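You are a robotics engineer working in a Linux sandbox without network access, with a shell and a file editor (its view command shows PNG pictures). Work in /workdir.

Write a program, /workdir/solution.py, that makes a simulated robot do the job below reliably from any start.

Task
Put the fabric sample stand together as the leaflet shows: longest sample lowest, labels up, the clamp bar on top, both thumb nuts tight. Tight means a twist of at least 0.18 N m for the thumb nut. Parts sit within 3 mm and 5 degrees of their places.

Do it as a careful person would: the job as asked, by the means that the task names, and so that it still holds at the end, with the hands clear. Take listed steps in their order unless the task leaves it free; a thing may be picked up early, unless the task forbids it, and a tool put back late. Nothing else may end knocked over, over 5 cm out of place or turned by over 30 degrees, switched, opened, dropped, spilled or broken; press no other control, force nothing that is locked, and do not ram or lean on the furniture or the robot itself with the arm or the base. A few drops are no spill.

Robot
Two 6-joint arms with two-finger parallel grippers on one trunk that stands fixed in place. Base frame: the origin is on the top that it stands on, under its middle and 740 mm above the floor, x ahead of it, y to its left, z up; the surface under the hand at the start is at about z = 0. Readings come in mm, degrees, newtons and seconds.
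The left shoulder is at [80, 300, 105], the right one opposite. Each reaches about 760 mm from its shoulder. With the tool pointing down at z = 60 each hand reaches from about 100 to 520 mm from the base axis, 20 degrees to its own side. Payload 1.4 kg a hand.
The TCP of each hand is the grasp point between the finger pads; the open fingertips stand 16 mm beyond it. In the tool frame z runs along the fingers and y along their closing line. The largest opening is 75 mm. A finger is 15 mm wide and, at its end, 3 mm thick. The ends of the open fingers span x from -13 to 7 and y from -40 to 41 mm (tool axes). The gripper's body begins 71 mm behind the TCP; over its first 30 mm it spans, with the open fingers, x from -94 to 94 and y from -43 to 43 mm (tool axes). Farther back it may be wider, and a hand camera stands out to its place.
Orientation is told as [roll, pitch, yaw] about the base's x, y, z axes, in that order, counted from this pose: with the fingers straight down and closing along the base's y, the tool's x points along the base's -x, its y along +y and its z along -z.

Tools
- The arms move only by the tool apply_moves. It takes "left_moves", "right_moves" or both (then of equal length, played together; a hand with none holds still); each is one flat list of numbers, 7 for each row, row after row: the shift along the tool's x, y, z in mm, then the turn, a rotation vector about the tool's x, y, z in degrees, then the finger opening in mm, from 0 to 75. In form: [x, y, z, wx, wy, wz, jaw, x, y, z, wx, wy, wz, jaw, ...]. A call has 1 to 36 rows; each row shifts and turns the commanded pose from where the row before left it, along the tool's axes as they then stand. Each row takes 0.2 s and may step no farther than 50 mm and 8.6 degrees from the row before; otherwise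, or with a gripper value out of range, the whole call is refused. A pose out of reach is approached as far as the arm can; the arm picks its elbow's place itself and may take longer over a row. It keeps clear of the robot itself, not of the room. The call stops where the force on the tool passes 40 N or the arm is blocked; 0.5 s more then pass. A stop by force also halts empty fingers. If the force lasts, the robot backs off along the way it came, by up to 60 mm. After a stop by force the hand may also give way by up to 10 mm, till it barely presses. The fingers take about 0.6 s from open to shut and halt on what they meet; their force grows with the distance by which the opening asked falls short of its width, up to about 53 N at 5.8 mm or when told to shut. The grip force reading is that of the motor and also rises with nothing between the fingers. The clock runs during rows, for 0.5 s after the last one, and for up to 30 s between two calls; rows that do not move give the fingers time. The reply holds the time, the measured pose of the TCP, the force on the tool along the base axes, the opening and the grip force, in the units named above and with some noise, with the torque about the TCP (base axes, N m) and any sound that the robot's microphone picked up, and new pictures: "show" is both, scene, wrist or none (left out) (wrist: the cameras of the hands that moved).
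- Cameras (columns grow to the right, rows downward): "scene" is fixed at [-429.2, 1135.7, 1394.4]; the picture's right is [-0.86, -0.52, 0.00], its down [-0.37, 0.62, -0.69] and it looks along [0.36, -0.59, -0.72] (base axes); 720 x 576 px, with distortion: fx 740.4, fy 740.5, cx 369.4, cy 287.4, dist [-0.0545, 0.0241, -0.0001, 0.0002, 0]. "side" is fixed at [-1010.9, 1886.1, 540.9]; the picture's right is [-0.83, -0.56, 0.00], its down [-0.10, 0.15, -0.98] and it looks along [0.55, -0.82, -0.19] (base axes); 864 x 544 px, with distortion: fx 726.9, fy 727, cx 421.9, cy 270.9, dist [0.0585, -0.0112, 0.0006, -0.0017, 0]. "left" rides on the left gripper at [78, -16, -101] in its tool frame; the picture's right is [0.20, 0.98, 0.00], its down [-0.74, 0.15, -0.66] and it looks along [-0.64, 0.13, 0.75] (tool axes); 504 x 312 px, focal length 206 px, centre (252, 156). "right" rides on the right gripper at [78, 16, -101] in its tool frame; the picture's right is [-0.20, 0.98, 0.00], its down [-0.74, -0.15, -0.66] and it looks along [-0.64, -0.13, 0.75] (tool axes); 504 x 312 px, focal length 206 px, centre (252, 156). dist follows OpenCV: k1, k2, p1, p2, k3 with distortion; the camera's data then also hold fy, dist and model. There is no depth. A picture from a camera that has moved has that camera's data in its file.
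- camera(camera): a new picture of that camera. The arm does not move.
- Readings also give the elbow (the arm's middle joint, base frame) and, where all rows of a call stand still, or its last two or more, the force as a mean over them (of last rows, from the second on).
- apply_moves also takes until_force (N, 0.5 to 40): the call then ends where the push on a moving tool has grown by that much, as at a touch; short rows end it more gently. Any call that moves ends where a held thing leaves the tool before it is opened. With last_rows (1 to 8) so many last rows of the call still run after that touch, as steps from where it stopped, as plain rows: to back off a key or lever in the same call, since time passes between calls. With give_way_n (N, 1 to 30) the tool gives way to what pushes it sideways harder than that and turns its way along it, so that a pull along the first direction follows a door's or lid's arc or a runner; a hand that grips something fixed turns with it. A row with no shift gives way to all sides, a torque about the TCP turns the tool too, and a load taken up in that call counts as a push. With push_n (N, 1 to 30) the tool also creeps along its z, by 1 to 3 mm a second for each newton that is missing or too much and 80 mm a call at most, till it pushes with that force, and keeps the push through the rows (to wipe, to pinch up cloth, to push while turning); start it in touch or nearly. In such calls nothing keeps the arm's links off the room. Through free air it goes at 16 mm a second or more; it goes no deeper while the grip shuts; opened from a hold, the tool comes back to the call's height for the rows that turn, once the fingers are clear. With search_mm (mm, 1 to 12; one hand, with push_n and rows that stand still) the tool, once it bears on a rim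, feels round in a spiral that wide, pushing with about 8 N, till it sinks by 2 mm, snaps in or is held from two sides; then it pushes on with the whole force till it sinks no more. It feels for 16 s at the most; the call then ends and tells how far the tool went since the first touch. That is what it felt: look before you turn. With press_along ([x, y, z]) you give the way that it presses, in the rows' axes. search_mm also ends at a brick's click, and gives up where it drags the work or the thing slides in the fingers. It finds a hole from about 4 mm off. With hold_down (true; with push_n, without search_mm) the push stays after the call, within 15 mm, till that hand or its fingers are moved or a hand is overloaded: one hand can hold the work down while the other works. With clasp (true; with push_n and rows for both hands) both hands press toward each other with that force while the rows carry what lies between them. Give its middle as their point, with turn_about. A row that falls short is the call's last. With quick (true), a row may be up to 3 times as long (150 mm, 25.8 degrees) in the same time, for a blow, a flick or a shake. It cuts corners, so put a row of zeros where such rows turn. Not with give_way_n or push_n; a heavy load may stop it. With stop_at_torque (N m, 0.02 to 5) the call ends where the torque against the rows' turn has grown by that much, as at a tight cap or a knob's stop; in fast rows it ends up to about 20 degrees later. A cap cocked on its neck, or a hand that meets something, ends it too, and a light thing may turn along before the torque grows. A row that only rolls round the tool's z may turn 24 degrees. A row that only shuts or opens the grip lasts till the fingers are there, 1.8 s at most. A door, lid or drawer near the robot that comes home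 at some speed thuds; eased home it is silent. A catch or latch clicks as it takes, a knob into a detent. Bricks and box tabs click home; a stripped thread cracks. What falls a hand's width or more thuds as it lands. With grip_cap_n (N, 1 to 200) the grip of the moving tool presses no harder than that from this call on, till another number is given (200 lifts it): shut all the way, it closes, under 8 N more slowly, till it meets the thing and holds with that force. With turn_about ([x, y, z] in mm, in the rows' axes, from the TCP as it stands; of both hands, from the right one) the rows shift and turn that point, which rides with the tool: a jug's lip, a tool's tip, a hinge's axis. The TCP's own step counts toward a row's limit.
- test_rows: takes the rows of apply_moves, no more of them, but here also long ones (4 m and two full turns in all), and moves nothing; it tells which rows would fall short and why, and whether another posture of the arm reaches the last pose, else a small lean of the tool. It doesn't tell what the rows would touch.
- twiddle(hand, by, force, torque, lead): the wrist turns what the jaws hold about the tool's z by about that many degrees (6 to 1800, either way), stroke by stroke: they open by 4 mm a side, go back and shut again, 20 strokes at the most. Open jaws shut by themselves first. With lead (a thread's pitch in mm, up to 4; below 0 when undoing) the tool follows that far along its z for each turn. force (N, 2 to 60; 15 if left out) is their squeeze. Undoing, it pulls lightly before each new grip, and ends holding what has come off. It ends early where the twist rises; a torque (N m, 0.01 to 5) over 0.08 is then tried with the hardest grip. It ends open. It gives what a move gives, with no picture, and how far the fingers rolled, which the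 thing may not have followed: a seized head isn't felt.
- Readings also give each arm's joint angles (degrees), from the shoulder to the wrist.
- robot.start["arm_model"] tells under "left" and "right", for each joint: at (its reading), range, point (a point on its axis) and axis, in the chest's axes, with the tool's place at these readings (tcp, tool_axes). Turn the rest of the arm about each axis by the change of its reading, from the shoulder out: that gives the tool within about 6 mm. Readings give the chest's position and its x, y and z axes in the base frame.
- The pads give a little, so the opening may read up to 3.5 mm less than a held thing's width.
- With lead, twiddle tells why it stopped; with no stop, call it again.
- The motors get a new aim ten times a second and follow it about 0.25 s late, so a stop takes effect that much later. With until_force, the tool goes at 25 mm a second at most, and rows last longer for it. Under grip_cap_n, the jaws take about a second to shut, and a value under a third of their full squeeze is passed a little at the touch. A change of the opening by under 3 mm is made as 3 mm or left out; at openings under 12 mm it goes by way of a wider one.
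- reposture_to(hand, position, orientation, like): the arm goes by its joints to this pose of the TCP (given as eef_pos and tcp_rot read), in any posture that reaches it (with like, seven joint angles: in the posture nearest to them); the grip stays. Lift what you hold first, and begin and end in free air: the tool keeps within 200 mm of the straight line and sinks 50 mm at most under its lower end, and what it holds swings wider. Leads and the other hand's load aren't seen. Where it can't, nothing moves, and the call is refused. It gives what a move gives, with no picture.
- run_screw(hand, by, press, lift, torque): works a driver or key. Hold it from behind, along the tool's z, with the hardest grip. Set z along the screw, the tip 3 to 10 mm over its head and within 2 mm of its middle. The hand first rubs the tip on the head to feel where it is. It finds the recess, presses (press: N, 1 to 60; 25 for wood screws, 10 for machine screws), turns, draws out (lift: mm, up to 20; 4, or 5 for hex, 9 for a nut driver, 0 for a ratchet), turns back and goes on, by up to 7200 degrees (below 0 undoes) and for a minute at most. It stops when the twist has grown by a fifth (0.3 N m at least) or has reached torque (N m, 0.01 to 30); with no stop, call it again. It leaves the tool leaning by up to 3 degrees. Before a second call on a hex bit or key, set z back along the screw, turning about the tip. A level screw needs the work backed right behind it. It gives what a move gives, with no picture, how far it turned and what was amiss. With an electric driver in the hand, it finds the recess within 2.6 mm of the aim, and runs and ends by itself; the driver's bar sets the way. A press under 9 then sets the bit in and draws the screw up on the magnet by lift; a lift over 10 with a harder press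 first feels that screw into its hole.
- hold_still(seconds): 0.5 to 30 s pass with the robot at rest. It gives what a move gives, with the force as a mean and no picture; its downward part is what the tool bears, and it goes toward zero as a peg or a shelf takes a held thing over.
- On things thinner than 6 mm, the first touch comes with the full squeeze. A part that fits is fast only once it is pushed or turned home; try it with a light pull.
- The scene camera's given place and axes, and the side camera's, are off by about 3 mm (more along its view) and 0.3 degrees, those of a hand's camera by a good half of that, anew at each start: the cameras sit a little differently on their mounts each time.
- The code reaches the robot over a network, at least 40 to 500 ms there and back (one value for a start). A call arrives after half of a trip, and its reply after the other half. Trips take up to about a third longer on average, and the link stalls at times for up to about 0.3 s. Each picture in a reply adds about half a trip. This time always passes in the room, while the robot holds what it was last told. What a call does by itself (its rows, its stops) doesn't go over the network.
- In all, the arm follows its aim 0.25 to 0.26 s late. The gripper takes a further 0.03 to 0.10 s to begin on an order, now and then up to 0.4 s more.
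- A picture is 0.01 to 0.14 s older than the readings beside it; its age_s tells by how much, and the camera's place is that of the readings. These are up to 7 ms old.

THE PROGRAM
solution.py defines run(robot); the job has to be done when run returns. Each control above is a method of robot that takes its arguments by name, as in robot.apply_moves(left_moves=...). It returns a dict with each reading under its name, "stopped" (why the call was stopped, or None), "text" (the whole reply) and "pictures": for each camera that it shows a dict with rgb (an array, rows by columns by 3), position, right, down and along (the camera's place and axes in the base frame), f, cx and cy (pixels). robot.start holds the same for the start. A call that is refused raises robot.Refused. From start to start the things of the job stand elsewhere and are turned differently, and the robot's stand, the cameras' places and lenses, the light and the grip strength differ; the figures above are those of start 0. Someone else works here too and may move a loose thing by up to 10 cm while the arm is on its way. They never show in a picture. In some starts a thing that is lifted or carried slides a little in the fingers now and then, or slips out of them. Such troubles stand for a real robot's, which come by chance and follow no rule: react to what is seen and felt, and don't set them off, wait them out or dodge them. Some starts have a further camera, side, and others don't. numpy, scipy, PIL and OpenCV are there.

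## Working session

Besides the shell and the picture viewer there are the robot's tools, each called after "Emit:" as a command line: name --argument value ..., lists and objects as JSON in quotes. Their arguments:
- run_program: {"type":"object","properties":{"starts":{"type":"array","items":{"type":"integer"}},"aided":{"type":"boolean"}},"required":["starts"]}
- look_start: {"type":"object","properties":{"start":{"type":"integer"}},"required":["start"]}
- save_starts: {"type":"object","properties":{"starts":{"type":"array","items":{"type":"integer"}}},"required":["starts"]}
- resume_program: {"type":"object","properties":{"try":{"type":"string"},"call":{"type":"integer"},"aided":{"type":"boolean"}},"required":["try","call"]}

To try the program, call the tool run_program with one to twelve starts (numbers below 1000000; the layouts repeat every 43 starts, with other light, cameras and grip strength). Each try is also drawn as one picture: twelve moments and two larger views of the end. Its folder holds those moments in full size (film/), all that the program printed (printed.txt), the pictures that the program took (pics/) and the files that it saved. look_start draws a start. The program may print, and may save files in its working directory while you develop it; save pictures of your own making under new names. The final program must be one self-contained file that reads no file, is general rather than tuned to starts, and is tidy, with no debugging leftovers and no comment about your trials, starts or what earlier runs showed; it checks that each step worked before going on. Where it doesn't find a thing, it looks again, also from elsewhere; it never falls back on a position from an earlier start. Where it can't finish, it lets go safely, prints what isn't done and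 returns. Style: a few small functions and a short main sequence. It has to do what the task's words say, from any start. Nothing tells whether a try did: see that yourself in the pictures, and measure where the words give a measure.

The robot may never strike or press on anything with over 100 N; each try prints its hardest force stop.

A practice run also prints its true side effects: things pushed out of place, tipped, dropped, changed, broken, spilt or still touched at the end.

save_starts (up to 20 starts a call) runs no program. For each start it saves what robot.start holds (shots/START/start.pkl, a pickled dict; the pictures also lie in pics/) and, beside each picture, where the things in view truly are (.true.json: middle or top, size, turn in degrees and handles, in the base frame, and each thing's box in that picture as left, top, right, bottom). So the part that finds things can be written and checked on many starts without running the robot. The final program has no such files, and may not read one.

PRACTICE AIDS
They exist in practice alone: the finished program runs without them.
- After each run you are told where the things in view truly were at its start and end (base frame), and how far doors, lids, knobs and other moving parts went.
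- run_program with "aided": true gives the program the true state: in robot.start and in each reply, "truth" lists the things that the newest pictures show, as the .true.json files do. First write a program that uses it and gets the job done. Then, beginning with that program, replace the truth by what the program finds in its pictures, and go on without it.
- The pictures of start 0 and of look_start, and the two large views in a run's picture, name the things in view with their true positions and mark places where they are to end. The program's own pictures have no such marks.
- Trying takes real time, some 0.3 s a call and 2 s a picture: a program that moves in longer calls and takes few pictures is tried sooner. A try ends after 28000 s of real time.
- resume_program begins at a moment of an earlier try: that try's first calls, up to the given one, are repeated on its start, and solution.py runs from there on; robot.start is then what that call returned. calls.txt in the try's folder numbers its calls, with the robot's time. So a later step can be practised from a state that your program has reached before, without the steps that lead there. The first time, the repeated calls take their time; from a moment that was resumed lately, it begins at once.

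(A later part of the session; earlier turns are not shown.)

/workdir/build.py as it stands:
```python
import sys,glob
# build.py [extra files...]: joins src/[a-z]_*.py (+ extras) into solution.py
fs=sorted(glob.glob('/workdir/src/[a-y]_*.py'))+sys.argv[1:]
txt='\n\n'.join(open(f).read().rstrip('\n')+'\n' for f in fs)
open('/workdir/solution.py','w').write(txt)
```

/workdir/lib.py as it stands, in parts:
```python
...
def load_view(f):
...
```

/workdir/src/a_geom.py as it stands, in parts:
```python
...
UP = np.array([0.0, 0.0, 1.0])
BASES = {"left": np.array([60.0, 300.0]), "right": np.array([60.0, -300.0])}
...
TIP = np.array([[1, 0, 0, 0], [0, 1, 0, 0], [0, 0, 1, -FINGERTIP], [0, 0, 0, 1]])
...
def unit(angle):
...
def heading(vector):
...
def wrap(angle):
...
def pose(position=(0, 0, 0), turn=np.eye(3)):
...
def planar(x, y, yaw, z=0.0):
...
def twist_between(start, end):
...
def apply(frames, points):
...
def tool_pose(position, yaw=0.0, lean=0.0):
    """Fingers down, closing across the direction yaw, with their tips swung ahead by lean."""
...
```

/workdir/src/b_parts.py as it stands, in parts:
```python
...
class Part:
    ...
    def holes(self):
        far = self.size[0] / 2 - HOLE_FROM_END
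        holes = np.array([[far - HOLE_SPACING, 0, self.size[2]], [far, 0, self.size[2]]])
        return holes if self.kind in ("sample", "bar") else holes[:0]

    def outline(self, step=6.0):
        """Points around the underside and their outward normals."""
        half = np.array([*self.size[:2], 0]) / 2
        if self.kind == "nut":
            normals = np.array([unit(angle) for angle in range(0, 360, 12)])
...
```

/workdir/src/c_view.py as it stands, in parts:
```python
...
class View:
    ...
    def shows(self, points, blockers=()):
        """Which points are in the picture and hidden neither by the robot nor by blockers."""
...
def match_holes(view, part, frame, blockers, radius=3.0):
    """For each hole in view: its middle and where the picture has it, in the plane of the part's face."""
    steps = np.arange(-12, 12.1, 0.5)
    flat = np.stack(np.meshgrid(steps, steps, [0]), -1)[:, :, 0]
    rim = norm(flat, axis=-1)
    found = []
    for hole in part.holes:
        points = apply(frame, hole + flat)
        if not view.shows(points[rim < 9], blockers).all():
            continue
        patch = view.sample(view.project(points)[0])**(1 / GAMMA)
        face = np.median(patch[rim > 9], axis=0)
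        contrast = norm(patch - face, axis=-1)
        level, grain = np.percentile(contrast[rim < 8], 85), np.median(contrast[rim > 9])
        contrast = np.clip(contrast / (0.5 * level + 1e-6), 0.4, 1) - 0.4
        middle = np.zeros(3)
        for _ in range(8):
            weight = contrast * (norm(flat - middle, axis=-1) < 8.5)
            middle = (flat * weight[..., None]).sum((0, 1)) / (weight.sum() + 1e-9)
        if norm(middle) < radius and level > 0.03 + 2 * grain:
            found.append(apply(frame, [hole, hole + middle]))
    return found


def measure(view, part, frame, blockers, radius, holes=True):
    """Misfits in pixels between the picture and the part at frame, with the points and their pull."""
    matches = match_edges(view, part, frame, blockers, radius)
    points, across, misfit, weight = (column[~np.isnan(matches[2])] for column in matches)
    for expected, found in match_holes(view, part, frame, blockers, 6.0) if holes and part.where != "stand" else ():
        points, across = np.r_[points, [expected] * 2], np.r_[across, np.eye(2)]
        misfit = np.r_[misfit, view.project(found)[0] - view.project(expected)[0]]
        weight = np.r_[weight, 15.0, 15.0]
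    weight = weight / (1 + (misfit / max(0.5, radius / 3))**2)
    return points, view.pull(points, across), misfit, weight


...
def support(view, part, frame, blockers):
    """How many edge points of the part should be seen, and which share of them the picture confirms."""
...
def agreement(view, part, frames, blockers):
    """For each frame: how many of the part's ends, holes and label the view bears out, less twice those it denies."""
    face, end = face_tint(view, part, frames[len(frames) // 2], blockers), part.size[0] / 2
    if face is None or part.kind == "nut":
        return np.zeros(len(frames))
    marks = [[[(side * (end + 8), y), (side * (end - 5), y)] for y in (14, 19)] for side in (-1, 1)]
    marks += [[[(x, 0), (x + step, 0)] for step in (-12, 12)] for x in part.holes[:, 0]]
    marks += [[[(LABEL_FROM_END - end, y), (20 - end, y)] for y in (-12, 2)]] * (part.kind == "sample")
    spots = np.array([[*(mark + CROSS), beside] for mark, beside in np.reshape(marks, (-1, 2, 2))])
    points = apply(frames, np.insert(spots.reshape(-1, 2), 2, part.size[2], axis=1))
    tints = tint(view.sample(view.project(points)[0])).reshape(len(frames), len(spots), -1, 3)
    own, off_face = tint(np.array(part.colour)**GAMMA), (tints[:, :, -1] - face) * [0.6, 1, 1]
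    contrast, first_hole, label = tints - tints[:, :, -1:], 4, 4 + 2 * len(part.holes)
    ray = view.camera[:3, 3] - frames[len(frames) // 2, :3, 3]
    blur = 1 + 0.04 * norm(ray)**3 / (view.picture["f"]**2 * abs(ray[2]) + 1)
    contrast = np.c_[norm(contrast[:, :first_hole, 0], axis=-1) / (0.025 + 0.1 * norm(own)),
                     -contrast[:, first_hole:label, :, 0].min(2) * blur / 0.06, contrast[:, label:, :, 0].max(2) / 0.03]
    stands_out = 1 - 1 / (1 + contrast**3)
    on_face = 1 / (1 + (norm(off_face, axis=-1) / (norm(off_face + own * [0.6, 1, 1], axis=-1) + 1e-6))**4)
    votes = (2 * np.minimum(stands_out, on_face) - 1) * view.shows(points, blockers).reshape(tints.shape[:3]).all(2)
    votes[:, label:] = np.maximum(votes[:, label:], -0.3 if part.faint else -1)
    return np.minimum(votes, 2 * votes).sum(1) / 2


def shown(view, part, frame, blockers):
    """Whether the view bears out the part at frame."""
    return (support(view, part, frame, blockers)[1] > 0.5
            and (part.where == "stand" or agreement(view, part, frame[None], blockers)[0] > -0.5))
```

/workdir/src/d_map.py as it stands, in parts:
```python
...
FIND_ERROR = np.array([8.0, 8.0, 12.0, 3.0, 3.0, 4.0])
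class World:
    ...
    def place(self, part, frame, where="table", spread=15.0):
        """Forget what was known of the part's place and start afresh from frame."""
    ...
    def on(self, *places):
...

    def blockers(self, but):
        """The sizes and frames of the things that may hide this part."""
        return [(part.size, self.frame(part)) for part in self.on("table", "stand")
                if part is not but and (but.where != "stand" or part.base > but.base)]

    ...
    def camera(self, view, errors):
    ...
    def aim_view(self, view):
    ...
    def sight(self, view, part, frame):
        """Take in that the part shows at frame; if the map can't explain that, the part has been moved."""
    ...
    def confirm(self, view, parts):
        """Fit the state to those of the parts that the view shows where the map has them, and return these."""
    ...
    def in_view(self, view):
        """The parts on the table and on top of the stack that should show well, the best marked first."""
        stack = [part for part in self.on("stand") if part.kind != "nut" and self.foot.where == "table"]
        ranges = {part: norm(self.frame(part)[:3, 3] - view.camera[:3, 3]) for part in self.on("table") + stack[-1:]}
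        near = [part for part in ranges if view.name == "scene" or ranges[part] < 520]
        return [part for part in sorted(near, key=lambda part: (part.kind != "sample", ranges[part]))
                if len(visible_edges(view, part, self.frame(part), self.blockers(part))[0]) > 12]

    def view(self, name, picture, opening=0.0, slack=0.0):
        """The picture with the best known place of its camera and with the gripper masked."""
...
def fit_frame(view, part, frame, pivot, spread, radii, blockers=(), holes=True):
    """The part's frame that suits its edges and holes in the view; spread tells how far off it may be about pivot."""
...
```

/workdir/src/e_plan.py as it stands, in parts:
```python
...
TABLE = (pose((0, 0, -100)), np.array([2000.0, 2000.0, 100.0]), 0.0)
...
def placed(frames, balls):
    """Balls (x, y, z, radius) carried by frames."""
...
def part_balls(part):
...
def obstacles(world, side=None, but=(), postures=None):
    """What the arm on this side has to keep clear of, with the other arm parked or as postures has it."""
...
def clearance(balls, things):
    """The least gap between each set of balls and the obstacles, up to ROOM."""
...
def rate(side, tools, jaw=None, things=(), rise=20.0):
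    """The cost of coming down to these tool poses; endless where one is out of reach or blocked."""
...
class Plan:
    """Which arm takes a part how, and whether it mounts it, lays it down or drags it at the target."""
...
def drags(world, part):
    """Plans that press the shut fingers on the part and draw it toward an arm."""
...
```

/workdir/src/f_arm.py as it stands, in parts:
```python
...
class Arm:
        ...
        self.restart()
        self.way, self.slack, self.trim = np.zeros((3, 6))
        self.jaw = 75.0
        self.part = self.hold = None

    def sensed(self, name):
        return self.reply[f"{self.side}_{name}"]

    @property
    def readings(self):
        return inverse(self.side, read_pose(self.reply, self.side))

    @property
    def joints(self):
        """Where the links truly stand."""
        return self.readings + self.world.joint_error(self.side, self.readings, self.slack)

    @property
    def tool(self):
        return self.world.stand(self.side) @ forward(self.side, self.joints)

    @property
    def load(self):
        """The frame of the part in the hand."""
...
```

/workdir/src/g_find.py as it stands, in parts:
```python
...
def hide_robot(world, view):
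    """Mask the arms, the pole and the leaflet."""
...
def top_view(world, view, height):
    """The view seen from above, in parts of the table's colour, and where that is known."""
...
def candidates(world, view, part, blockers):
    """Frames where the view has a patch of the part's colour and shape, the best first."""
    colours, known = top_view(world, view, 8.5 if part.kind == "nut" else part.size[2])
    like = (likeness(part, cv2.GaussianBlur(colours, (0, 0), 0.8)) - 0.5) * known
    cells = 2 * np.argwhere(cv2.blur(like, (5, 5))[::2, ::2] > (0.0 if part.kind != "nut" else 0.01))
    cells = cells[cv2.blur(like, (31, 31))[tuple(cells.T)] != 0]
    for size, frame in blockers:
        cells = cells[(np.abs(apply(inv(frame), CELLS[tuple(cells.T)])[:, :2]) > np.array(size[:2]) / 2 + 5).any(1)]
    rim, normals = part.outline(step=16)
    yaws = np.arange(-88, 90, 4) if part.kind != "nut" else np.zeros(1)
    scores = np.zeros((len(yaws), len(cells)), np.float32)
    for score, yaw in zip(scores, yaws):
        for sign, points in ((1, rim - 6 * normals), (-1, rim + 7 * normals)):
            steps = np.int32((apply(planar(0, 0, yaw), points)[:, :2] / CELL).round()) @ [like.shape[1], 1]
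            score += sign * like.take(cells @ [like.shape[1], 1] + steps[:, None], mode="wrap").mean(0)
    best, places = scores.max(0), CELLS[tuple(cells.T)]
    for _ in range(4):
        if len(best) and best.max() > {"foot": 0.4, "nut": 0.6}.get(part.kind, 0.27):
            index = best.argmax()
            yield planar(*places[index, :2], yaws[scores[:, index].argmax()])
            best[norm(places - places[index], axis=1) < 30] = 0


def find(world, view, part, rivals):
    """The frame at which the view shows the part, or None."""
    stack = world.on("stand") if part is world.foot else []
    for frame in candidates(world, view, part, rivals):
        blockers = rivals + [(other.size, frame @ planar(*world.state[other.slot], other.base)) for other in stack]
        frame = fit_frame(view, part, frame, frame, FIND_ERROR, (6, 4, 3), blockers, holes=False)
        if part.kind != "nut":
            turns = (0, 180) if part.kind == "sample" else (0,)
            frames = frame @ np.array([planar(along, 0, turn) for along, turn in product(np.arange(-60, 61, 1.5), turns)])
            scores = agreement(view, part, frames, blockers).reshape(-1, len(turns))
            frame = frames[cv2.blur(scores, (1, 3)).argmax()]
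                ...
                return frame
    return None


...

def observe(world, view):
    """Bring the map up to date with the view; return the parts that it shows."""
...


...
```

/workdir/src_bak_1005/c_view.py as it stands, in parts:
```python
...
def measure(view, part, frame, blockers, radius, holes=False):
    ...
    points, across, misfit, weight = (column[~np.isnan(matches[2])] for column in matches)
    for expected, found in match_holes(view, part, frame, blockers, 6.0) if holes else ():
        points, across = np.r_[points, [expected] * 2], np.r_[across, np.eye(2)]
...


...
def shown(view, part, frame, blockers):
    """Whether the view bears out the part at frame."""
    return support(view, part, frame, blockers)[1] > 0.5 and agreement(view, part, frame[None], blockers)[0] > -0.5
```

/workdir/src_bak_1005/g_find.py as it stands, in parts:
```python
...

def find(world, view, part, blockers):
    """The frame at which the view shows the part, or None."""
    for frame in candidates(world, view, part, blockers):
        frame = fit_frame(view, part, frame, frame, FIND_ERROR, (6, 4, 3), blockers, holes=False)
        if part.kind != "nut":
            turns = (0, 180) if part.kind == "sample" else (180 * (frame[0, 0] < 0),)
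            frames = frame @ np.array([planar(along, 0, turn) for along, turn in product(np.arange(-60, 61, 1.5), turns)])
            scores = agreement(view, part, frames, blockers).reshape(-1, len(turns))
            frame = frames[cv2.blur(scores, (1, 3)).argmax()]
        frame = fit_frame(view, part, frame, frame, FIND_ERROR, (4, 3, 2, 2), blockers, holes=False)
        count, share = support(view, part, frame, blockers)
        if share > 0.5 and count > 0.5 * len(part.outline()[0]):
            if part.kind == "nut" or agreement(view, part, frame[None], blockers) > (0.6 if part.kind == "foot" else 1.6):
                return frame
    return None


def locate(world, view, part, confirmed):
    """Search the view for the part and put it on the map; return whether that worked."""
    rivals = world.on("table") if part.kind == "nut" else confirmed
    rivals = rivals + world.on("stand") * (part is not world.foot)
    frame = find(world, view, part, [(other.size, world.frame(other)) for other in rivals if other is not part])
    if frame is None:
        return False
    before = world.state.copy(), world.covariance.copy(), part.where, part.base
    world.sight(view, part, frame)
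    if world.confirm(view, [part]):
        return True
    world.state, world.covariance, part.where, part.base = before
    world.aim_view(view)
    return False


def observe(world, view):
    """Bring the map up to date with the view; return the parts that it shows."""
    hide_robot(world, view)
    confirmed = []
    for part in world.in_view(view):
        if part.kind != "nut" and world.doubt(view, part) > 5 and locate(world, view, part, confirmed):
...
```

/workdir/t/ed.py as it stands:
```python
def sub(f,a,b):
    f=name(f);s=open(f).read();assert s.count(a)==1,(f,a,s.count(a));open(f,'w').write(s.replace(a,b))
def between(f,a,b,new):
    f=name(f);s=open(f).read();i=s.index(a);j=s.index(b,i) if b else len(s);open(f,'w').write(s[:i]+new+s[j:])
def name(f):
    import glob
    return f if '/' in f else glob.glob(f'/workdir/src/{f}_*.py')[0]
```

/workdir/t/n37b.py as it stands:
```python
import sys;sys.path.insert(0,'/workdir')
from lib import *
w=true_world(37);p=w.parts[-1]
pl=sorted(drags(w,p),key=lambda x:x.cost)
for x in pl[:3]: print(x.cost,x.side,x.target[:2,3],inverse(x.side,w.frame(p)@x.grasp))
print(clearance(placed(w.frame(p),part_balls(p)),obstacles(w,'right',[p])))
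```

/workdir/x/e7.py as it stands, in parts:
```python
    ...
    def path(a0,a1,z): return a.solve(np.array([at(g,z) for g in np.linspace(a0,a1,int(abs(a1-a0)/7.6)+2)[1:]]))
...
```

```bash
cd /workdir && export OMP_NUM_THREADS=1 OPENBLAS_NUM_THREADS=1 && python3 - <<'E'
import sys;sys.path.insert(0,'t')
from ed import *
between('e','def drags(','def reluctance','''def drags(world, part):
    """Plans that press the shut fingers on the part and draw it toward an arm."""
    frame, balls = world.frame(part), part_balls(part)
    points = part.outline(step=30)[0] * (1 - np.array([24, 24, 0]) / part.size) if part.kind != "nut" else np.zeros((1, 3))
    for side, point, veer in product(BASES, apply(frame, points + UP * part.size[2]), (0, -20, 20)):
        things, outward = obstacles(world, side, but=[part]), point - [*BASES[side], point[2]]
        tools = np.array([tool_pose(point, heading(outward), lean) @ planar(0, 0, roll) @ TIP
                          for lean, roll in product((15, 25, 35, 42, 48, 54), (0, -90, 90))])
        cost = rate(side, tools, 0, things + [TABLE], rise=0) + np.arange(len(tools)) / 30 + abs(veer) / 40
        least_gap = min(8, clearance(placed(frame, balls), things) - 1)
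        for way in np.arange(30, norm(outward) - 380, 30):
            shift = pose(-way * unit(heading(outward) + veer))
            if not np.isfinite(cost.min()) or clearance(placed(shift @ frame, balls), things) < least_gap:
                break
            total = cost + rate(side, shift @ tools, 0, things + [TABLE])
            yield Plan(9 + total.min() + (norm(outward) - way - 380) / 40, "drag", side,
                       inv(frame) @ tools[total.argmin()], shift @ frame)


''')
E
python3 t/n37b.py; (python3 t/pl.py $(seq 0 2 42) > /tmp/a.txt &  python3 t/pl.py $(seq 1 2 42) > /tmp/b.txt; wait); sort -n /tmp/a.txt /tmp/b.txt
```

```text
11.969922303452233 right [160.59  94.81] [ 77.57  40.93  75.58  38.59   2.27 -85.13]
12.734560314580111 right [153.87 124.05] [ 77.57  40.93  75.58  38.59   2.27 -85.13]
13.497672551734023 right [147.15 153.29] [ 77.57  40.93  75.58  38.59   2.27 -85.13]
8.093535794538166
0 20 na:r0.9 te:l0.5 gr:l2.7 ye:l0.5 re:l0.3 be:r0.7 gr:r3.0>l0.4 cl:l0.6 fi:r0.7 se:r0.3 3
1 -30 na:r0.6 te:r0.6 gr:l1.0 ye:r3.3>l0.8 re:l0.8 be:r3.0>r0.4 gr:r3.5>l0.9 cl:r0.8 fi:r0.8 se:l0.5 7
2 -30 na:r0.8 te:r0.6 gr:l2.9>r0.4 ye:r3.3>l0.8 re:l0.8 be:r3.6>l0.8 gr:r1.6 cl:l1.2 fi:l0.8 se:l0.3 7
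3 20 na:r0.8 te:l0.9 gr:l0.8 ye:l0.5 re:l0.3 be:r3.0>l0.4 gr:r1.5 cl:l0.5 fi:l0.6 se:r0.3 4
4 20 na:r1.2 te:r1.1 gr:l0.6 ye:r0.6 re:l0.3 be:r0.5 gr:r2.9>l0.3 cl:l3.0>l0.4 fi:l0.1 se:l0.0 6
5 120 na:l1.1 te:l0.4 gr:l0.3 ye:l0.7 re:l0.2 be:r3.7>l0.2 gr:r2.9>l0.2 cl:l2.6 fi:l0.3 se:l0.0 6
6 -80 na:r0.5 te:r0.5 gr:l2.9>r0.4 ye:r0.2 re:r0.7 be:r0.6 gr:r0.5 cl:r0.9 fi:r0.2 se:r0.1 2
7 120 na:l0.7 te:l3.4>l0.6 gr:l0.2 ye:l0.4 re:l0.2 be:r2.8>l0.2 gr:r2.8>l0.2 cl:l0.3 fi:l0.5 se:l0.0 7
8 20 na:r3.2>l0.6 te:l3.3>r0.8 gr:l1.0 ye:r0.7 re:l0.3 be:r2.9>l0.4 gr:r1.4 cl:l0.6 fi:r0.7 se:l0.1 6
9 20 na:r1.1 te:l3.3>r0.7 gr:l0.5 ye:r0.6 re:l3.2>r0.7 be:r0.9 gr:r1.3 cl:l0.6 fi:l0.5 se:l0.3 4
10 -80 na:r0.5 te:l3.0>r0.4 gr:l2.3 ye:r0.2 re:l1.8 be:r0.2 gr:r3.3>r0.5 cl:r2.3 fi:r0.3 se:l1.1 4
11 120 na:l0.8 te:l0.4 gr:l0.3 ye:l0.4 re:l0.2 be:r2.5 gr:r3.0>l0.3 cl:l0.4 fi:r1.2 se:l0.5 3
12 120 na:l1.3 te:l0.4 gr:l0.4 ye:l0.3 re:l3.3>l0.4 be:r5.3>l0.2 gr:r2.9>l0.2 cl:l0.3 fi:l0.2 se:l0.3 8
13 -180 na:r0.5 te:r0.4 gr:r0.5 ye:r0.2 re:l2.7>r0.1 be:r3.7>r0.5 gr:r3.2>r0.4 cl:r1.5 fi:r1.1 se:r0.1 7
14 -180 na:r0.5 te:r0.5 gr:r2.3 ye:r0.2 re:l2.7>r0.1 be:r0.3 gr:r3.4>r0.4 cl:r2.9>r0.3 fi:r0.5 se:r0.0 7
15 70 na:r1.7 te:l0.4 gr:l0.3 ye:l0.8 re:l0.2 be:r1.6 gr:r1.7 cl:r2.9>l0.4 fi:l0.8 se:l0.0 4
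16 -180 na:r0.4 te:r0.3 gr:r0.5 ye:r0.2 re:r3.3 be:r3.3>r0.4 gr:r3.3>r0.4 cl:r2.7 fi:r0.0 se:r1.4 5
17 -180 na:r0.4 te:r0.4 gr:l2.8>r0.2 ye:r3.2>r0.4 re:r2.4 be:r3.3>r0.4 gr:r0.7 cl:r0.6 fi:r0.3 se:r0.1 7
18 -152 na:r1.0 te:r0.3 gr:l2.9>r0.2 ye:r0.2 re:r0.1 be:r11.6~r3.3>r0.4 gr:r2.4 cl:r0.7 fi:r0.8 se:r0.0 12
19 20 na:r1.1 te:l3.3>r0.7 gr:l3.2>r0.7 ye:r0.7 re:l0.3 be:r3.3>l0.4 gr:r3.3>l0.4 cl:r1.3 fi:l0.8 se:l0.1 10
20 120 na:l1.8 te:l0.4 gr:l0.6 ye:l0.3 re:l0.3 be:r2.8>l0.3 gr:r2.9>l0.3 cl:l0.5 fi:l0.3 se:l0.0 5
21 -30 na:r0.6 te:r1.6 gr:l2.9>r0.4 ye:r0.3 re:l0.7 be:r0.6 gr:r3.3>l0.6 cl:r0.9 fi:r1.0 se:l0.1 5
22 -180 na:r0.5 te:l3.4>r0.3 gr:l2.9>r0.2 ye:r3.2>r0.4 re:r0.5 be:r10.5~r1.0 gr:r0.2 cl:r3.0 fi:r0.1 se:r0.5 10
23 -80 na:r0.5 te:r0.8 gr:l2.8>r0.3 ye:r0.2 re:l1.8 be:r0.4 gr:r0.2 cl:r0.8 fi:r0.5 se:r0.4 3
24 -80 na:r0.6 te:r2.8 gr:l2.8>r0.3 ye:r0.2 re:l1.8 be:r0.3 gr:r3.4>r0.5 cl:r2.3 fi:r0.2 se:l0.7 6
25 -30 na:r0.6 te:l0.9 gr:l0.9 ye:r0.3 re:l0.8 be:r0.4 gr:r3.6>r0.6 cl:r1.2 fi:r0.4 se:r0.1 3
26 -180 na:r0.4 te:r0.7 gr:l2.9>r0.2 ye:r0.2 re:r0.3 be:r0.2 gr:r1.5 cl:r3.7>r0.3 fi:r0.5 se:r0.3 5
27 -80 na:r4.7>r1.2 te:r0.8 gr:l2.9>r0.3 ye:r0.2 re:l1.8 be:r3.3>r0.5 gr:r3.3>r0.5 cl:r0.8 fi:r0.2 se:r0.0 10
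28 -180 na:r3.5>r0.6 te:r0.4 gr:r1.5 ye:r0.8 re:l2.9>r0.2 be:r0.3 gr:r3.3>r0.4 cl:r2.9>r0.3 fi:r0.0 se:r0.3 9
29 170 na:r3.1>l0.5 te:l0.4 gr:l1.0 ye:l0.2 re:l0.3 be:r2.8>l0.2 gr:l0.8 cl:r4.3>l0.3 fi:l0.0 se:l0.0 9
30 -80 na:r2.6 te:r0.5 gr:l2.8>r0.3 ye:r0.2 re:l1.9 be:r0.3 gr:r3.3>r0.5 cl:r2.9>r0.3 fi:r0.2 se:l0.7 9
31 -80 na:r4.4>l1.9 te:r0.4 gr:l1.8 ye:r0.2 re:l1.8 be:r0.2 gr:r3.3>r0.5 cl:l5.4>r0.3 fi:r0.2 se:l0.7 8
32 -30 na:r0.6 te:l3.0>r0.5 gr:l2.9>r0.4 ye:r0.3 re:l0.8 be:r3.7>l0.9 gr:r0.5 cl:r1.0 fi:r0.4 se:r0.1 6
33 -80 na:r3.5>r0.7 te:r0.5 gr:l2.1 ye:r2.6 re:l1.8 be:r0.8 gr:r3.3>r0.5 cl:r0.4 fi:r0.2 se:l2.9 5
34 -152 na:r0.6 te:l3.2>r0.4 gr:l4.6>r0.4 ye:r0.2 re:r0.2 be:r13.7~r0.4 gr:r3.2>r0.4 cl:r10.4~r0.5 fi:r0.5 se:r0.0 19
35 120 na:l0.9 te:l0.4 gr:l0.3 ye:l0.3 re:l0.3 be:r2.5 gr:r3.0 cl:l0.5 fi:l0.3 se:l0.0 1
36 20 na:r0.8 te:l0.7 gr:r1.0 ye:r0.7 re:l0.6 be:r0.7 gr:r3.1>l0.4 cl:l0.5 fi:l0.4 se:r0.3 4
37 20 na:r0.8 te:l0.5 gr:l3.3>r0.7 ye:r0.7 re:l0.4 be:r2.9>l0.4 gr:r1.3 cl:l0.6 fi:l0.5 se:r12.0~r0.3 8
38 -80 na:r0.5 te:r0.5 gr:l3.0>r0.3 ye:r3.3>r0.5 re:l1.9 be:r0.3 gr:r3.0>r0.3 cl:r3.4 fi:l1.2 se:l0.7 6
39 120 na:l0.6 te:l3.4>l0.6 gr:l0.2 ye:l0.3 re:l0.4 be:r3.1>l0.2 gr:r2.9>l0.2 cl:l1.6 fi:l0.1 se:l0.5 10
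40 -81 na:r4.1>r0.7 te:r0.3 gr:r2.1 ye:r0.4 re:r0.2 be:r12.0~r3.3>r0.4 gr:r0.2 cl:r2.2 fi:l0.5 se:r0.5 13
41 -80 na:r0.5 te:l3.1 gr:l2.8>r0.3 ye:r0.2 re:l1.8 be:r3.3>r0.5 gr:r3.3>r0.5 cl:r3.0>r0.3 fi:r0.7 se:r0.1 10
42 20 na:r0.7 te:l0.5 gr:l3.3>r0.5 ye:r0.4 re:l0.6 be:r0.9 gr:r1.5 cl:r3.1 fi:r1.0 se:l0.2 3
```

```bash
cd /workdir && export OMP_NUM_THREADS=1 OPENBLAS_NUM_THREADS=1 && cat > t/moved.py <<'E'
import sys;sys.path.insert(0,'/workdir')
from lib import *
# jumps of things that lie on the table, seen in the truth
for d in sorted(sum((glob.glob(f'runs/{a}_start*') for a in sys.argv[1:]),[])):
    if not os.path.exists(d+'/log.pkl'): continue
    L=pickle.load(open(d+'/log.pkl','rb'));last={};o=[];up=set()
    for e in L:
        for t in e['reply'].get('truth',[]):
            if 'nut' in t['name']: continue
            k=(t['name'][:12],t['size'][1]);c=np.array(t['centre'])
            if k in last:
                if c[2]>last[k][0][2]+8: up.add(k)
                elif k not in up and (norm(c-last[k][0])>8): o.append(f"{k} n{last[k][2]}-{e.get('n')} {norm(c-last[k][0]):.0f}mm {wrap(t['yaw']-last[k][1]):.0f}deg")
            last[k]=c,t['yaw'],e.get('n')
    print(d[5:],o)
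E
python3 t/moved.py 025 026 027 029; grep -c "has been moved" runs/029*/dbg.txt
```

```text
025_start0 []
025_start177 []
025_start184 []
025_start190 []
026_start0 []
026_start177 []
027_start0 []
027_start141 []
027_start143 []
027_start147 []
027_start151 []
027_start163 []
027_start184 []
027_start190 []
029_start216 []
029_start217 []
029_start218 []
029_start219 ["('fabric sampl', 208.0) n78-79 83mm -7deg"]
029_start221 ["('fabric sampl', 250.0) n25-26 51mm 1deg"]
029_start222 []
029_start223 []
029_start225 []
029_start233 []
029_start237 ["('fabric sampl', 145.0) n302-303 127mm 14deg"]
029_start249 []
029_start255 []
runs/029_start216/dbg.txt:0
runs/029_start217/dbg.txt:0
runs/029_start218/dbg.txt:0
runs/029_start219/dbg.txt:0
runs/029_start221/dbg.txt:1
runs/029_start222/dbg.txt:0
runs/029_start223/dbg.txt:0
runs/029_start225/dbg.txt:0
runs/029_start233/dbg.txt:0
runs/029_start237/dbg.txt:1
runs/029_start249/dbg.txt:0
runs/029_start255/dbg.txt:0
```

```bash
cd /workdir && export OMP_NUM_THREADS=1 OPENBLAS_NUM_THREADS=1 && cp -r src src_bak_1130 && python3 - <<'E'
import sys;sys.path.insert(0,'t')
from ed import *
sub('b','''        return holes if self.kind in ("sample", "bar") else holes[:0]
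''','''        return holes if self.kind in ("sample", "bar") else holes[:0]

    @property
    def open_holes(self):
        return self.holes[:0] if self.where == "stand" else self.holes
''')
sub('c','''    for hole in part.holes:
        points''','''    for hole in part.open_holes:
        points''')
sub('c','''if holes and part.where != "stand" else ():''','''if holes else ():''')
sub('c','for x in part.holes[:, 0]]','for x in part.open_holes[:, 0]]')
sub('c','4 + 2 * len(part.holes)','4 + 2 * len(part.open_holes)')
sub('c','''    return (support(view, part, frame, blockers)[1] > 0.5
            and (part.where == "stand" or agreement(view, part, frame[None], blockers)[0] > -0.5))''','''    return support(view, part, frame, blockers)[1] > 0.5 and agreement(view, part, frame[None], blockers)[0] > -0.5''')
sub('d','''    def blockers(self, but):''','''    @property
    def top(self):
        """The uppermost flat part of the stand."""
        return [self.foot, *(part for part in self.on("stand") if part.kind != "nut")][-1]

    def blockers(self, but):''')
sub('d','''        stack = [part for part in self.on("stand") if part.kind != "nut" and self.foot.where == "table"]
        ranges = {part: norm(self.frame(part)[:3, 3] - view.camera[:3, 3]) for part in self.on("table") + stack[-1:]}
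''','''        parts = self.on("table") + [self.top] * (self.foot.where == "table")
        ranges = {part: norm(self.frame(part)[:3, 3] - view.camera[:3, 3]) for part in parts}
''')
sub('g','''    colours, known = top_view(world, view, 8.5 if part.kind == "nut" else part.size[2])''','''    base = part.base * (part.where == "stand")
    colours, known = top_view(world, view, 8.5 if part.kind == "nut" else base + part.size[2])''')
sub('g','''    yaws = np.arange(-88, 90, 4) if part.kind != "nut" else np.zeros(1)''','''    yaws = heading(world.frame(part)[:3, 0]) + (np.arange(-88, 90, 4) if part.kind != "nut" else np.zeros(1))''')
sub('g','yaws[scores[:, index].argmax()])','yaws[scores[:, index].argmax()], base)')
between('g','def find(world','def observe','''def find(world, view, part, blockers):
    """The frame at which the view shows the part, or None."""
    for frame in candidates(world, view, part, blockers):
        frame = fit_frame(view, part, frame, frame, FIND_ERROR, (6, 4, 3), blockers, holes=False)
        if part.kind != "nut":
            turns = (0, 180) if part.kind == "sample" and part.where != "stand" else (0,)
            frames = frame @ np.array([planar(along, 0, turn) for along, turn in product(np.arange(-60, 61, 1.5), turns)])
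            scores = agreement(view, part, frames, blockers).reshape(-1, len(turns))
            frame = frames[cv2.blur(scores, (1, 3)).argmax()]
        frame = fit_frame(view, part, frame, frame, FIND_ERROR, (4, 3, 2, 2), blockers)
        count, share = support(view, part, frame, blockers)
        if share > 0.5 and count > 0.5 * len(part.outline()[0]):
            needed = 0.5 if part.faint or not len(part.open_holes) else 1.6
            if part.kind == "nut" or agreement(view, part, frame[None], blockers) > needed:
                return frame
    return None


def locate(world, view, part, confirmed):
    """Search the view for the part, or for the foot by the top of its stack; return whether it is now on the map."""
    if part.where == "stand":
        return False
    mark, stand = world.top if part is world.foot else part, [world.foot] + world.on("stand")
    rivals = (world.on("table") if part.kind == "nut" else confirmed) + world.on("stand")
    frame = find(world, view, mark, [(other.size, world.frame(other)) for other in rivals
                                     if other not in (stand if part is world.foot else [part])])
    if frame is None:
        return False
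    before = world.state.copy(), world.covariance.copy(), part.where, part.base
    world.sight(view, part, frame @ inv(world.frame(mark)) @ world.frame(part))
    if world.confirm(view, [mark]):
        return True
    world.state, world.covariance, part.where, part.base = before
    world.aim_view(view)
    return False


''')
E
cat > t/lostfoot.py <<'E'
import sys;sys.path.insert(0,'/workdir')
from lib import *
rng=np.random.default_rng(0)
for d in sorted(glob.glob('runs/029_start*'))[int(sys.argv[1])::2]:
    o=[]
    for f in sorted(glob.glob(d+'/o*.pkl'))[8::5]:
        w,v,_=load_view(f);F=w.frame(w.foot);hide_robot(w,v);T=w.top;vis=v.shows(apply(w.frame(T),T.outline()[0]+UP*8)).mean()
        if vis<.6 or T is w.foot or w.foot.where=='lost': continue
        w.place(w.foot,F@planar(*rng.normal(0,40,2),rng.normal(0,8)),'lost');w.foot.base=0
        ok=locate(w,v,w.foot,[]);e=norm(twist_between(F,w.frame(w.foot)))
        o.append(f'{f[-7:-4]}{v.name[0]}{T.name[:3]}'+(f':{e:.0f}' if ok else ':-'))
    print(d[-3:],*o)
E
(python3 t/lostfoot.py 0 > /tmp/a.txt & python3 t/lostfoot.py 1 > /tmp/b.txt; wait); cat /tmp/a.txt /tmp/b.txt
```

```text
216 285lcla:8 478scla:2 495scla:2 514scla:2 545scla:3 585scla:2
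218 093lgre:3 126lyel:2 236rcla:- 449lcla:-
221
223 200lred:2 278rgre:3
233
249 190rgre:40
217 289lcla:1
219 208lbei:-
222
225 197rred:1
237 319rred:2 395rcla:2 607rcla:-
255
```

```bash
cd /workdir && export OMP_NUM_THREADS=1 OPENBLAS_NUM_THREADS=1 && sed -i "s/\[8::5\]/[8:330:2]/; s/ or w.foot.where=='lost'//; s/{T.name\[:3\]}'/{T.name[:1]}{vis*10:.0f}'/; s/o.append(f/len(o)<22 and o.append(f/; s/if vis<.6/if len(o)>21 or vis<.5/" t/lostfoot.py && (python3 t/lostfoot.py 0 > /tmp/a.txt & python3 t/lostfoot.py 1 > /tmp/b.txt; wait); cat /tmp/a.txt /tmp/b.txt
```

```text
216 038rn6:- 102rg6:1 143ly6:5 182rr7:2 220lb6:7 264lc7:- 273lc8:4 478sc10:2 481sc10:3 487sc10:3 490sc10:2 495sc10:2 503sc10:2 506sc10:2 509sc10:2 514sc10:2 517sc10:2 542sc10:2 545sc10:3 551sc10:2 554sc10:2 559sc10:2
218 093lg6:2 102lg5:1 189rb8:3 236rc8:- 437lc5:8
221 054rn6:- 148ry6:2 182rb6:- 191rb7:1 234rc10:3 426rc10:- 435rc7:4 439rc7:3 449rc10:6 455rc7:24 481rc9:3 539rc10:7 545rc7:26 571rc9:2 629rc10:7 635rc7:- 661rc9:3 719rc10:3 725rc7:27 751rc9:2 756lc5:- 809rc10:8
223 125rg5:1 134rg5:2 225rb8:- 300rc8:5 503lc5:-
233 067rn6:- 128rt6:- 150rg7:- 163sg10:3 166sg10:3 169sg10:3 172sg10:3 178sg10:3 181sg10:3 186sg10:3 199sg9:2 204sg6:1 207sg10:3 210sg10:3 215sg10:3 221sg10:3 224sg10:3 227sg10:3 232sg10:3 235sg10:3 238sg10:3 241sg10:3
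249 100rn7:- 159rt6:- 168rt6:- 192rg6:46 198rg5:1 205sg10:4 208sg10:4 211sg10:5 214sg10:4 220sg10:4 223sg10:4 228sg10:4 233sg6:5 238sg10:- 241sg10:5 249sg10:5 252sg10:4 257sg10:5 260sg10:4 263sg10:5 266sg10:5 269sg10:4
217 039rn6:4 220rb7:- 229rb6:1 258lg8:5 302lc7:- 521lc6:5
219 064rn5:3 171rr6:2 208lb7:- 266lc8:3
222 089ln5:5 138lt5:- 199ly6:2 242lr6:1 284lb7:48 301lg5:- 334lc10:3 522lc6:6 531lc7:9 535lc7:8
225 061ln6:5 172ly6:7 257rg8:4 284rc10:- 482lc5:14 534lc9:-
237 286ry6:2 319rr7:2 395rc8:2 585rc7:- 594rc10:2
255
```

```bash
cd /workdir && export OMP_NUM_THREADS=1 OPENBLAS_NUM_THREADS=1 && python3 - <<'E'
import sys;sys.path.insert(0,'t')
from ed import *
sub('g','''            needed = 0.5 if part.faint or not len(part.open_holes) else 1.6''','''            needed = 0.5 if part.kind == "foot" or part.faint else 1.4 if part.where == "stand" else 1.6''')
E
cat > t/topag.py <<'E'
import sys;sys.path.insert(0,'/workdir')
from lib import *
A={}
for d in sorted(glob.glob('runs/029_start*'))[int(sys.argv[1])::2]:
    for f in sorted(glob.glob(d+'/o*.pkl'))[8::2]:
        w,v,_=load_view(f);T=w.top
        if T is w.foot or w.foot.where=='lost' or T not in w.in_view(v): continue
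        observe(w,v);F=w.frame(T);B=w.blockers(T)
        if support(v,T,F,B)[1]>.5: A.setdefault(T.name[:4]+v.name[0].replace('l','r'),[]).append((agreement(v,T,F[None],B)[0],f[-13:-4]))
for k,a in sorted(A.items()): print(k,len(a),np.percentile([x for x,_ in a],[0,10,50,100]).round(1),[f for x,f in a if x<-.5][:4])
E
(python3 t/topag.py 0 > /tmp/a.txt & python3 t/topag.py 1 > /tmp/b.txt; wait); sort /tmp/a.txt /tmp/b.txt
```

```text
beigr 3 [-0.5 -0.2  0.8  0.9] []
beigr 5 [0.  0.2 0.6 0.9] []
clamr 10 [0.  0.7 1.  1.9] []
clamr 14 [-0.5  0.   1.   1.5] []
clams 20 [2. 2. 2. 2.] []
greer 11 [0.  0.  0.8 1.9] []
greer 9 [-0.5 -0.3  0.   1. ] []
grees 1 [0. 0. 0. 0.] []
greyr 1 [0. 0. 0. 0.] []
greyr 4 [-0.  -0.   0.5  1.7] []
navyr 12 [0.  0.  0.7 2. ] []
navyr 14 [0. 0. 1. 2.] []
red r 2 [0.  0.1 0.5 1. ] []
red r 4 [1.  1.  1.  1.9] []
tealr 4 [0.  0.3 1.  1. ] []
tealr 7 [0.  0.  0.  1.9] []
yellr 3 [0.  0.2 1.  1. ] []
yellr 3 [1. 1. 1. 1.] []
```

```bash
cd /workdir && export OMP_NUM_THREADS=1 OPENBLAS_NUM_THREADS=1 && python3 - <<'E'
import sys;sys.path.insert(0,'t')
from ed import *
sub('c','frame[None], blockers)[0] > -0.5','frame[None], blockers)[0] > -0.7')
E
(python3 t/sv.py 0 > /tmp/a.txt & python3 t/sv.py 1 > /tmp/b.txt; wait); cut -c1-200 /tmp/a.txt /tmp/b.txt; python3 build.py x/dev.py
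```

```text
start134
  1 scene   3 *  6 *  4 *  -    6 *  3 *  7 *  7 * 44!*  4 *  -  
  6 left    2 *  2 *  2 *  2    1 *  1    1    1    2 *  1    2  
  9 right   2    1    2    2    1 *  1    1 *  1    1    1    2  
start141
  1 scene   -   11   12 *  -    -    -    -   10 * 11   11 * 12  
  6 left    2 *  1 *  2 *  3    1 *  3    2    1    0 *  3    2 *
  9 right   3    1    2    3    1 *  3    1 *  1    1    4    3  
start147
  1 scene   -    -    8 *  7 *  7 *  7 *  -    -    -    8 *  -  
  6 scene   3 *  2 *  3 *  3 *  3 *  3 *  -    4 *  3 *  3 *  3  
  9 right   2 *  1 *  2    2    2 *  2    1 *  2    2    3    2  
start151
  1 scene   1 *  1 *  2 *  2 *  1 *  2 *  2 *  -    0 *  1 *  2 *
  6 scene   2 *  3 *  3 *  2 *  3 *  3 *  4 *  3 *  3 *  3 *  3 *
  9 left    2    2    2    1    2    2 *  2    2    2    1    2  
start158
  1 scene   -    3    2 *  -    -    2 *  2 *  2 *  -    2 *  -  
  6 left    3 *  2 *  1    2    3 *  1    2    0    -    1    2  
start166
  1 scene   6 *  7 *  6 *  -    7 *  5 *  9 *  8 *  8 *  6 *  5 *
  6 scene   3 *  2 *  3 *  2 *  2 *  3 *  2 *  2 *  3 *  2 *  3  
  9 left    3    2    3    2 *  2    3 *  3    2    3    2 *  3  
start138
  1 scene   8 *  8 *  -    7 *  9 *  8 * 12 *  8 *  7 *  9 *  6 *
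  6 scene   2 *  3 *  1 *  1 *  2 *  2 *  3 *  2 *  1 *  2 *  2 *
  9 left    1    2    1    1    1    1    1    1    1    1 *  2  
start143
  1 scene   -    -    -    8 *  8 *  8 *  -    7 *  7 *  8 *  8 *
  6 scene   2    1 *  -    4 *  1    3 *  1 *  1 *  1 *  3 *  3 *
  9 left    2    1    4    4    1    3    1    1    1    3    3  
start148
  1 scene   8 *  9 *  -    7 *  9 *  8 *  -    9 *  9 *  7 *  8 *
  6 scene   3 *  2 *  2 *  2 *  2 *  2 *  3 *  2 *  2 *  2    2 *
  9 left    3 *  2    2 *  3 *  2    3 *  3    2    2    3    2 *
start157
  1 scene   9 *  -   10 * 11 * 10 *  9 *  -    -    7 * 11 *  -  
  6 scene   2 *  6 *  2 *  1 *  3 *  1    4 *  6    3 *  2 *  1 *
  9 left    2    5    2    1 *  3    1    4    5    3    2    1  
start163
  1 scene   7 *  8 *  6 *  6 *  8 *  6 *  9 *  8 *  9 *  6 *  6 *
  6 scene   1 *  2 *  1 *  0 *  1 *  1 *  1 *  1 *  1    0 *  1 *
  9 right   2 *  1 *  1    2    1 *  1    0    1    1 *  1    2  
start169
  1 scene   8 *  8 *  8 *  8 *  8 *  9 * 10 *  -    8 *  8 * 10 *
  6 scene   1 *  1 *  0 *  0 *  2 *  1 *  1 *  2    1 *  1 *  1 *
  9 left    1    1    0    0    1    1    1    3    1    1    1  
```

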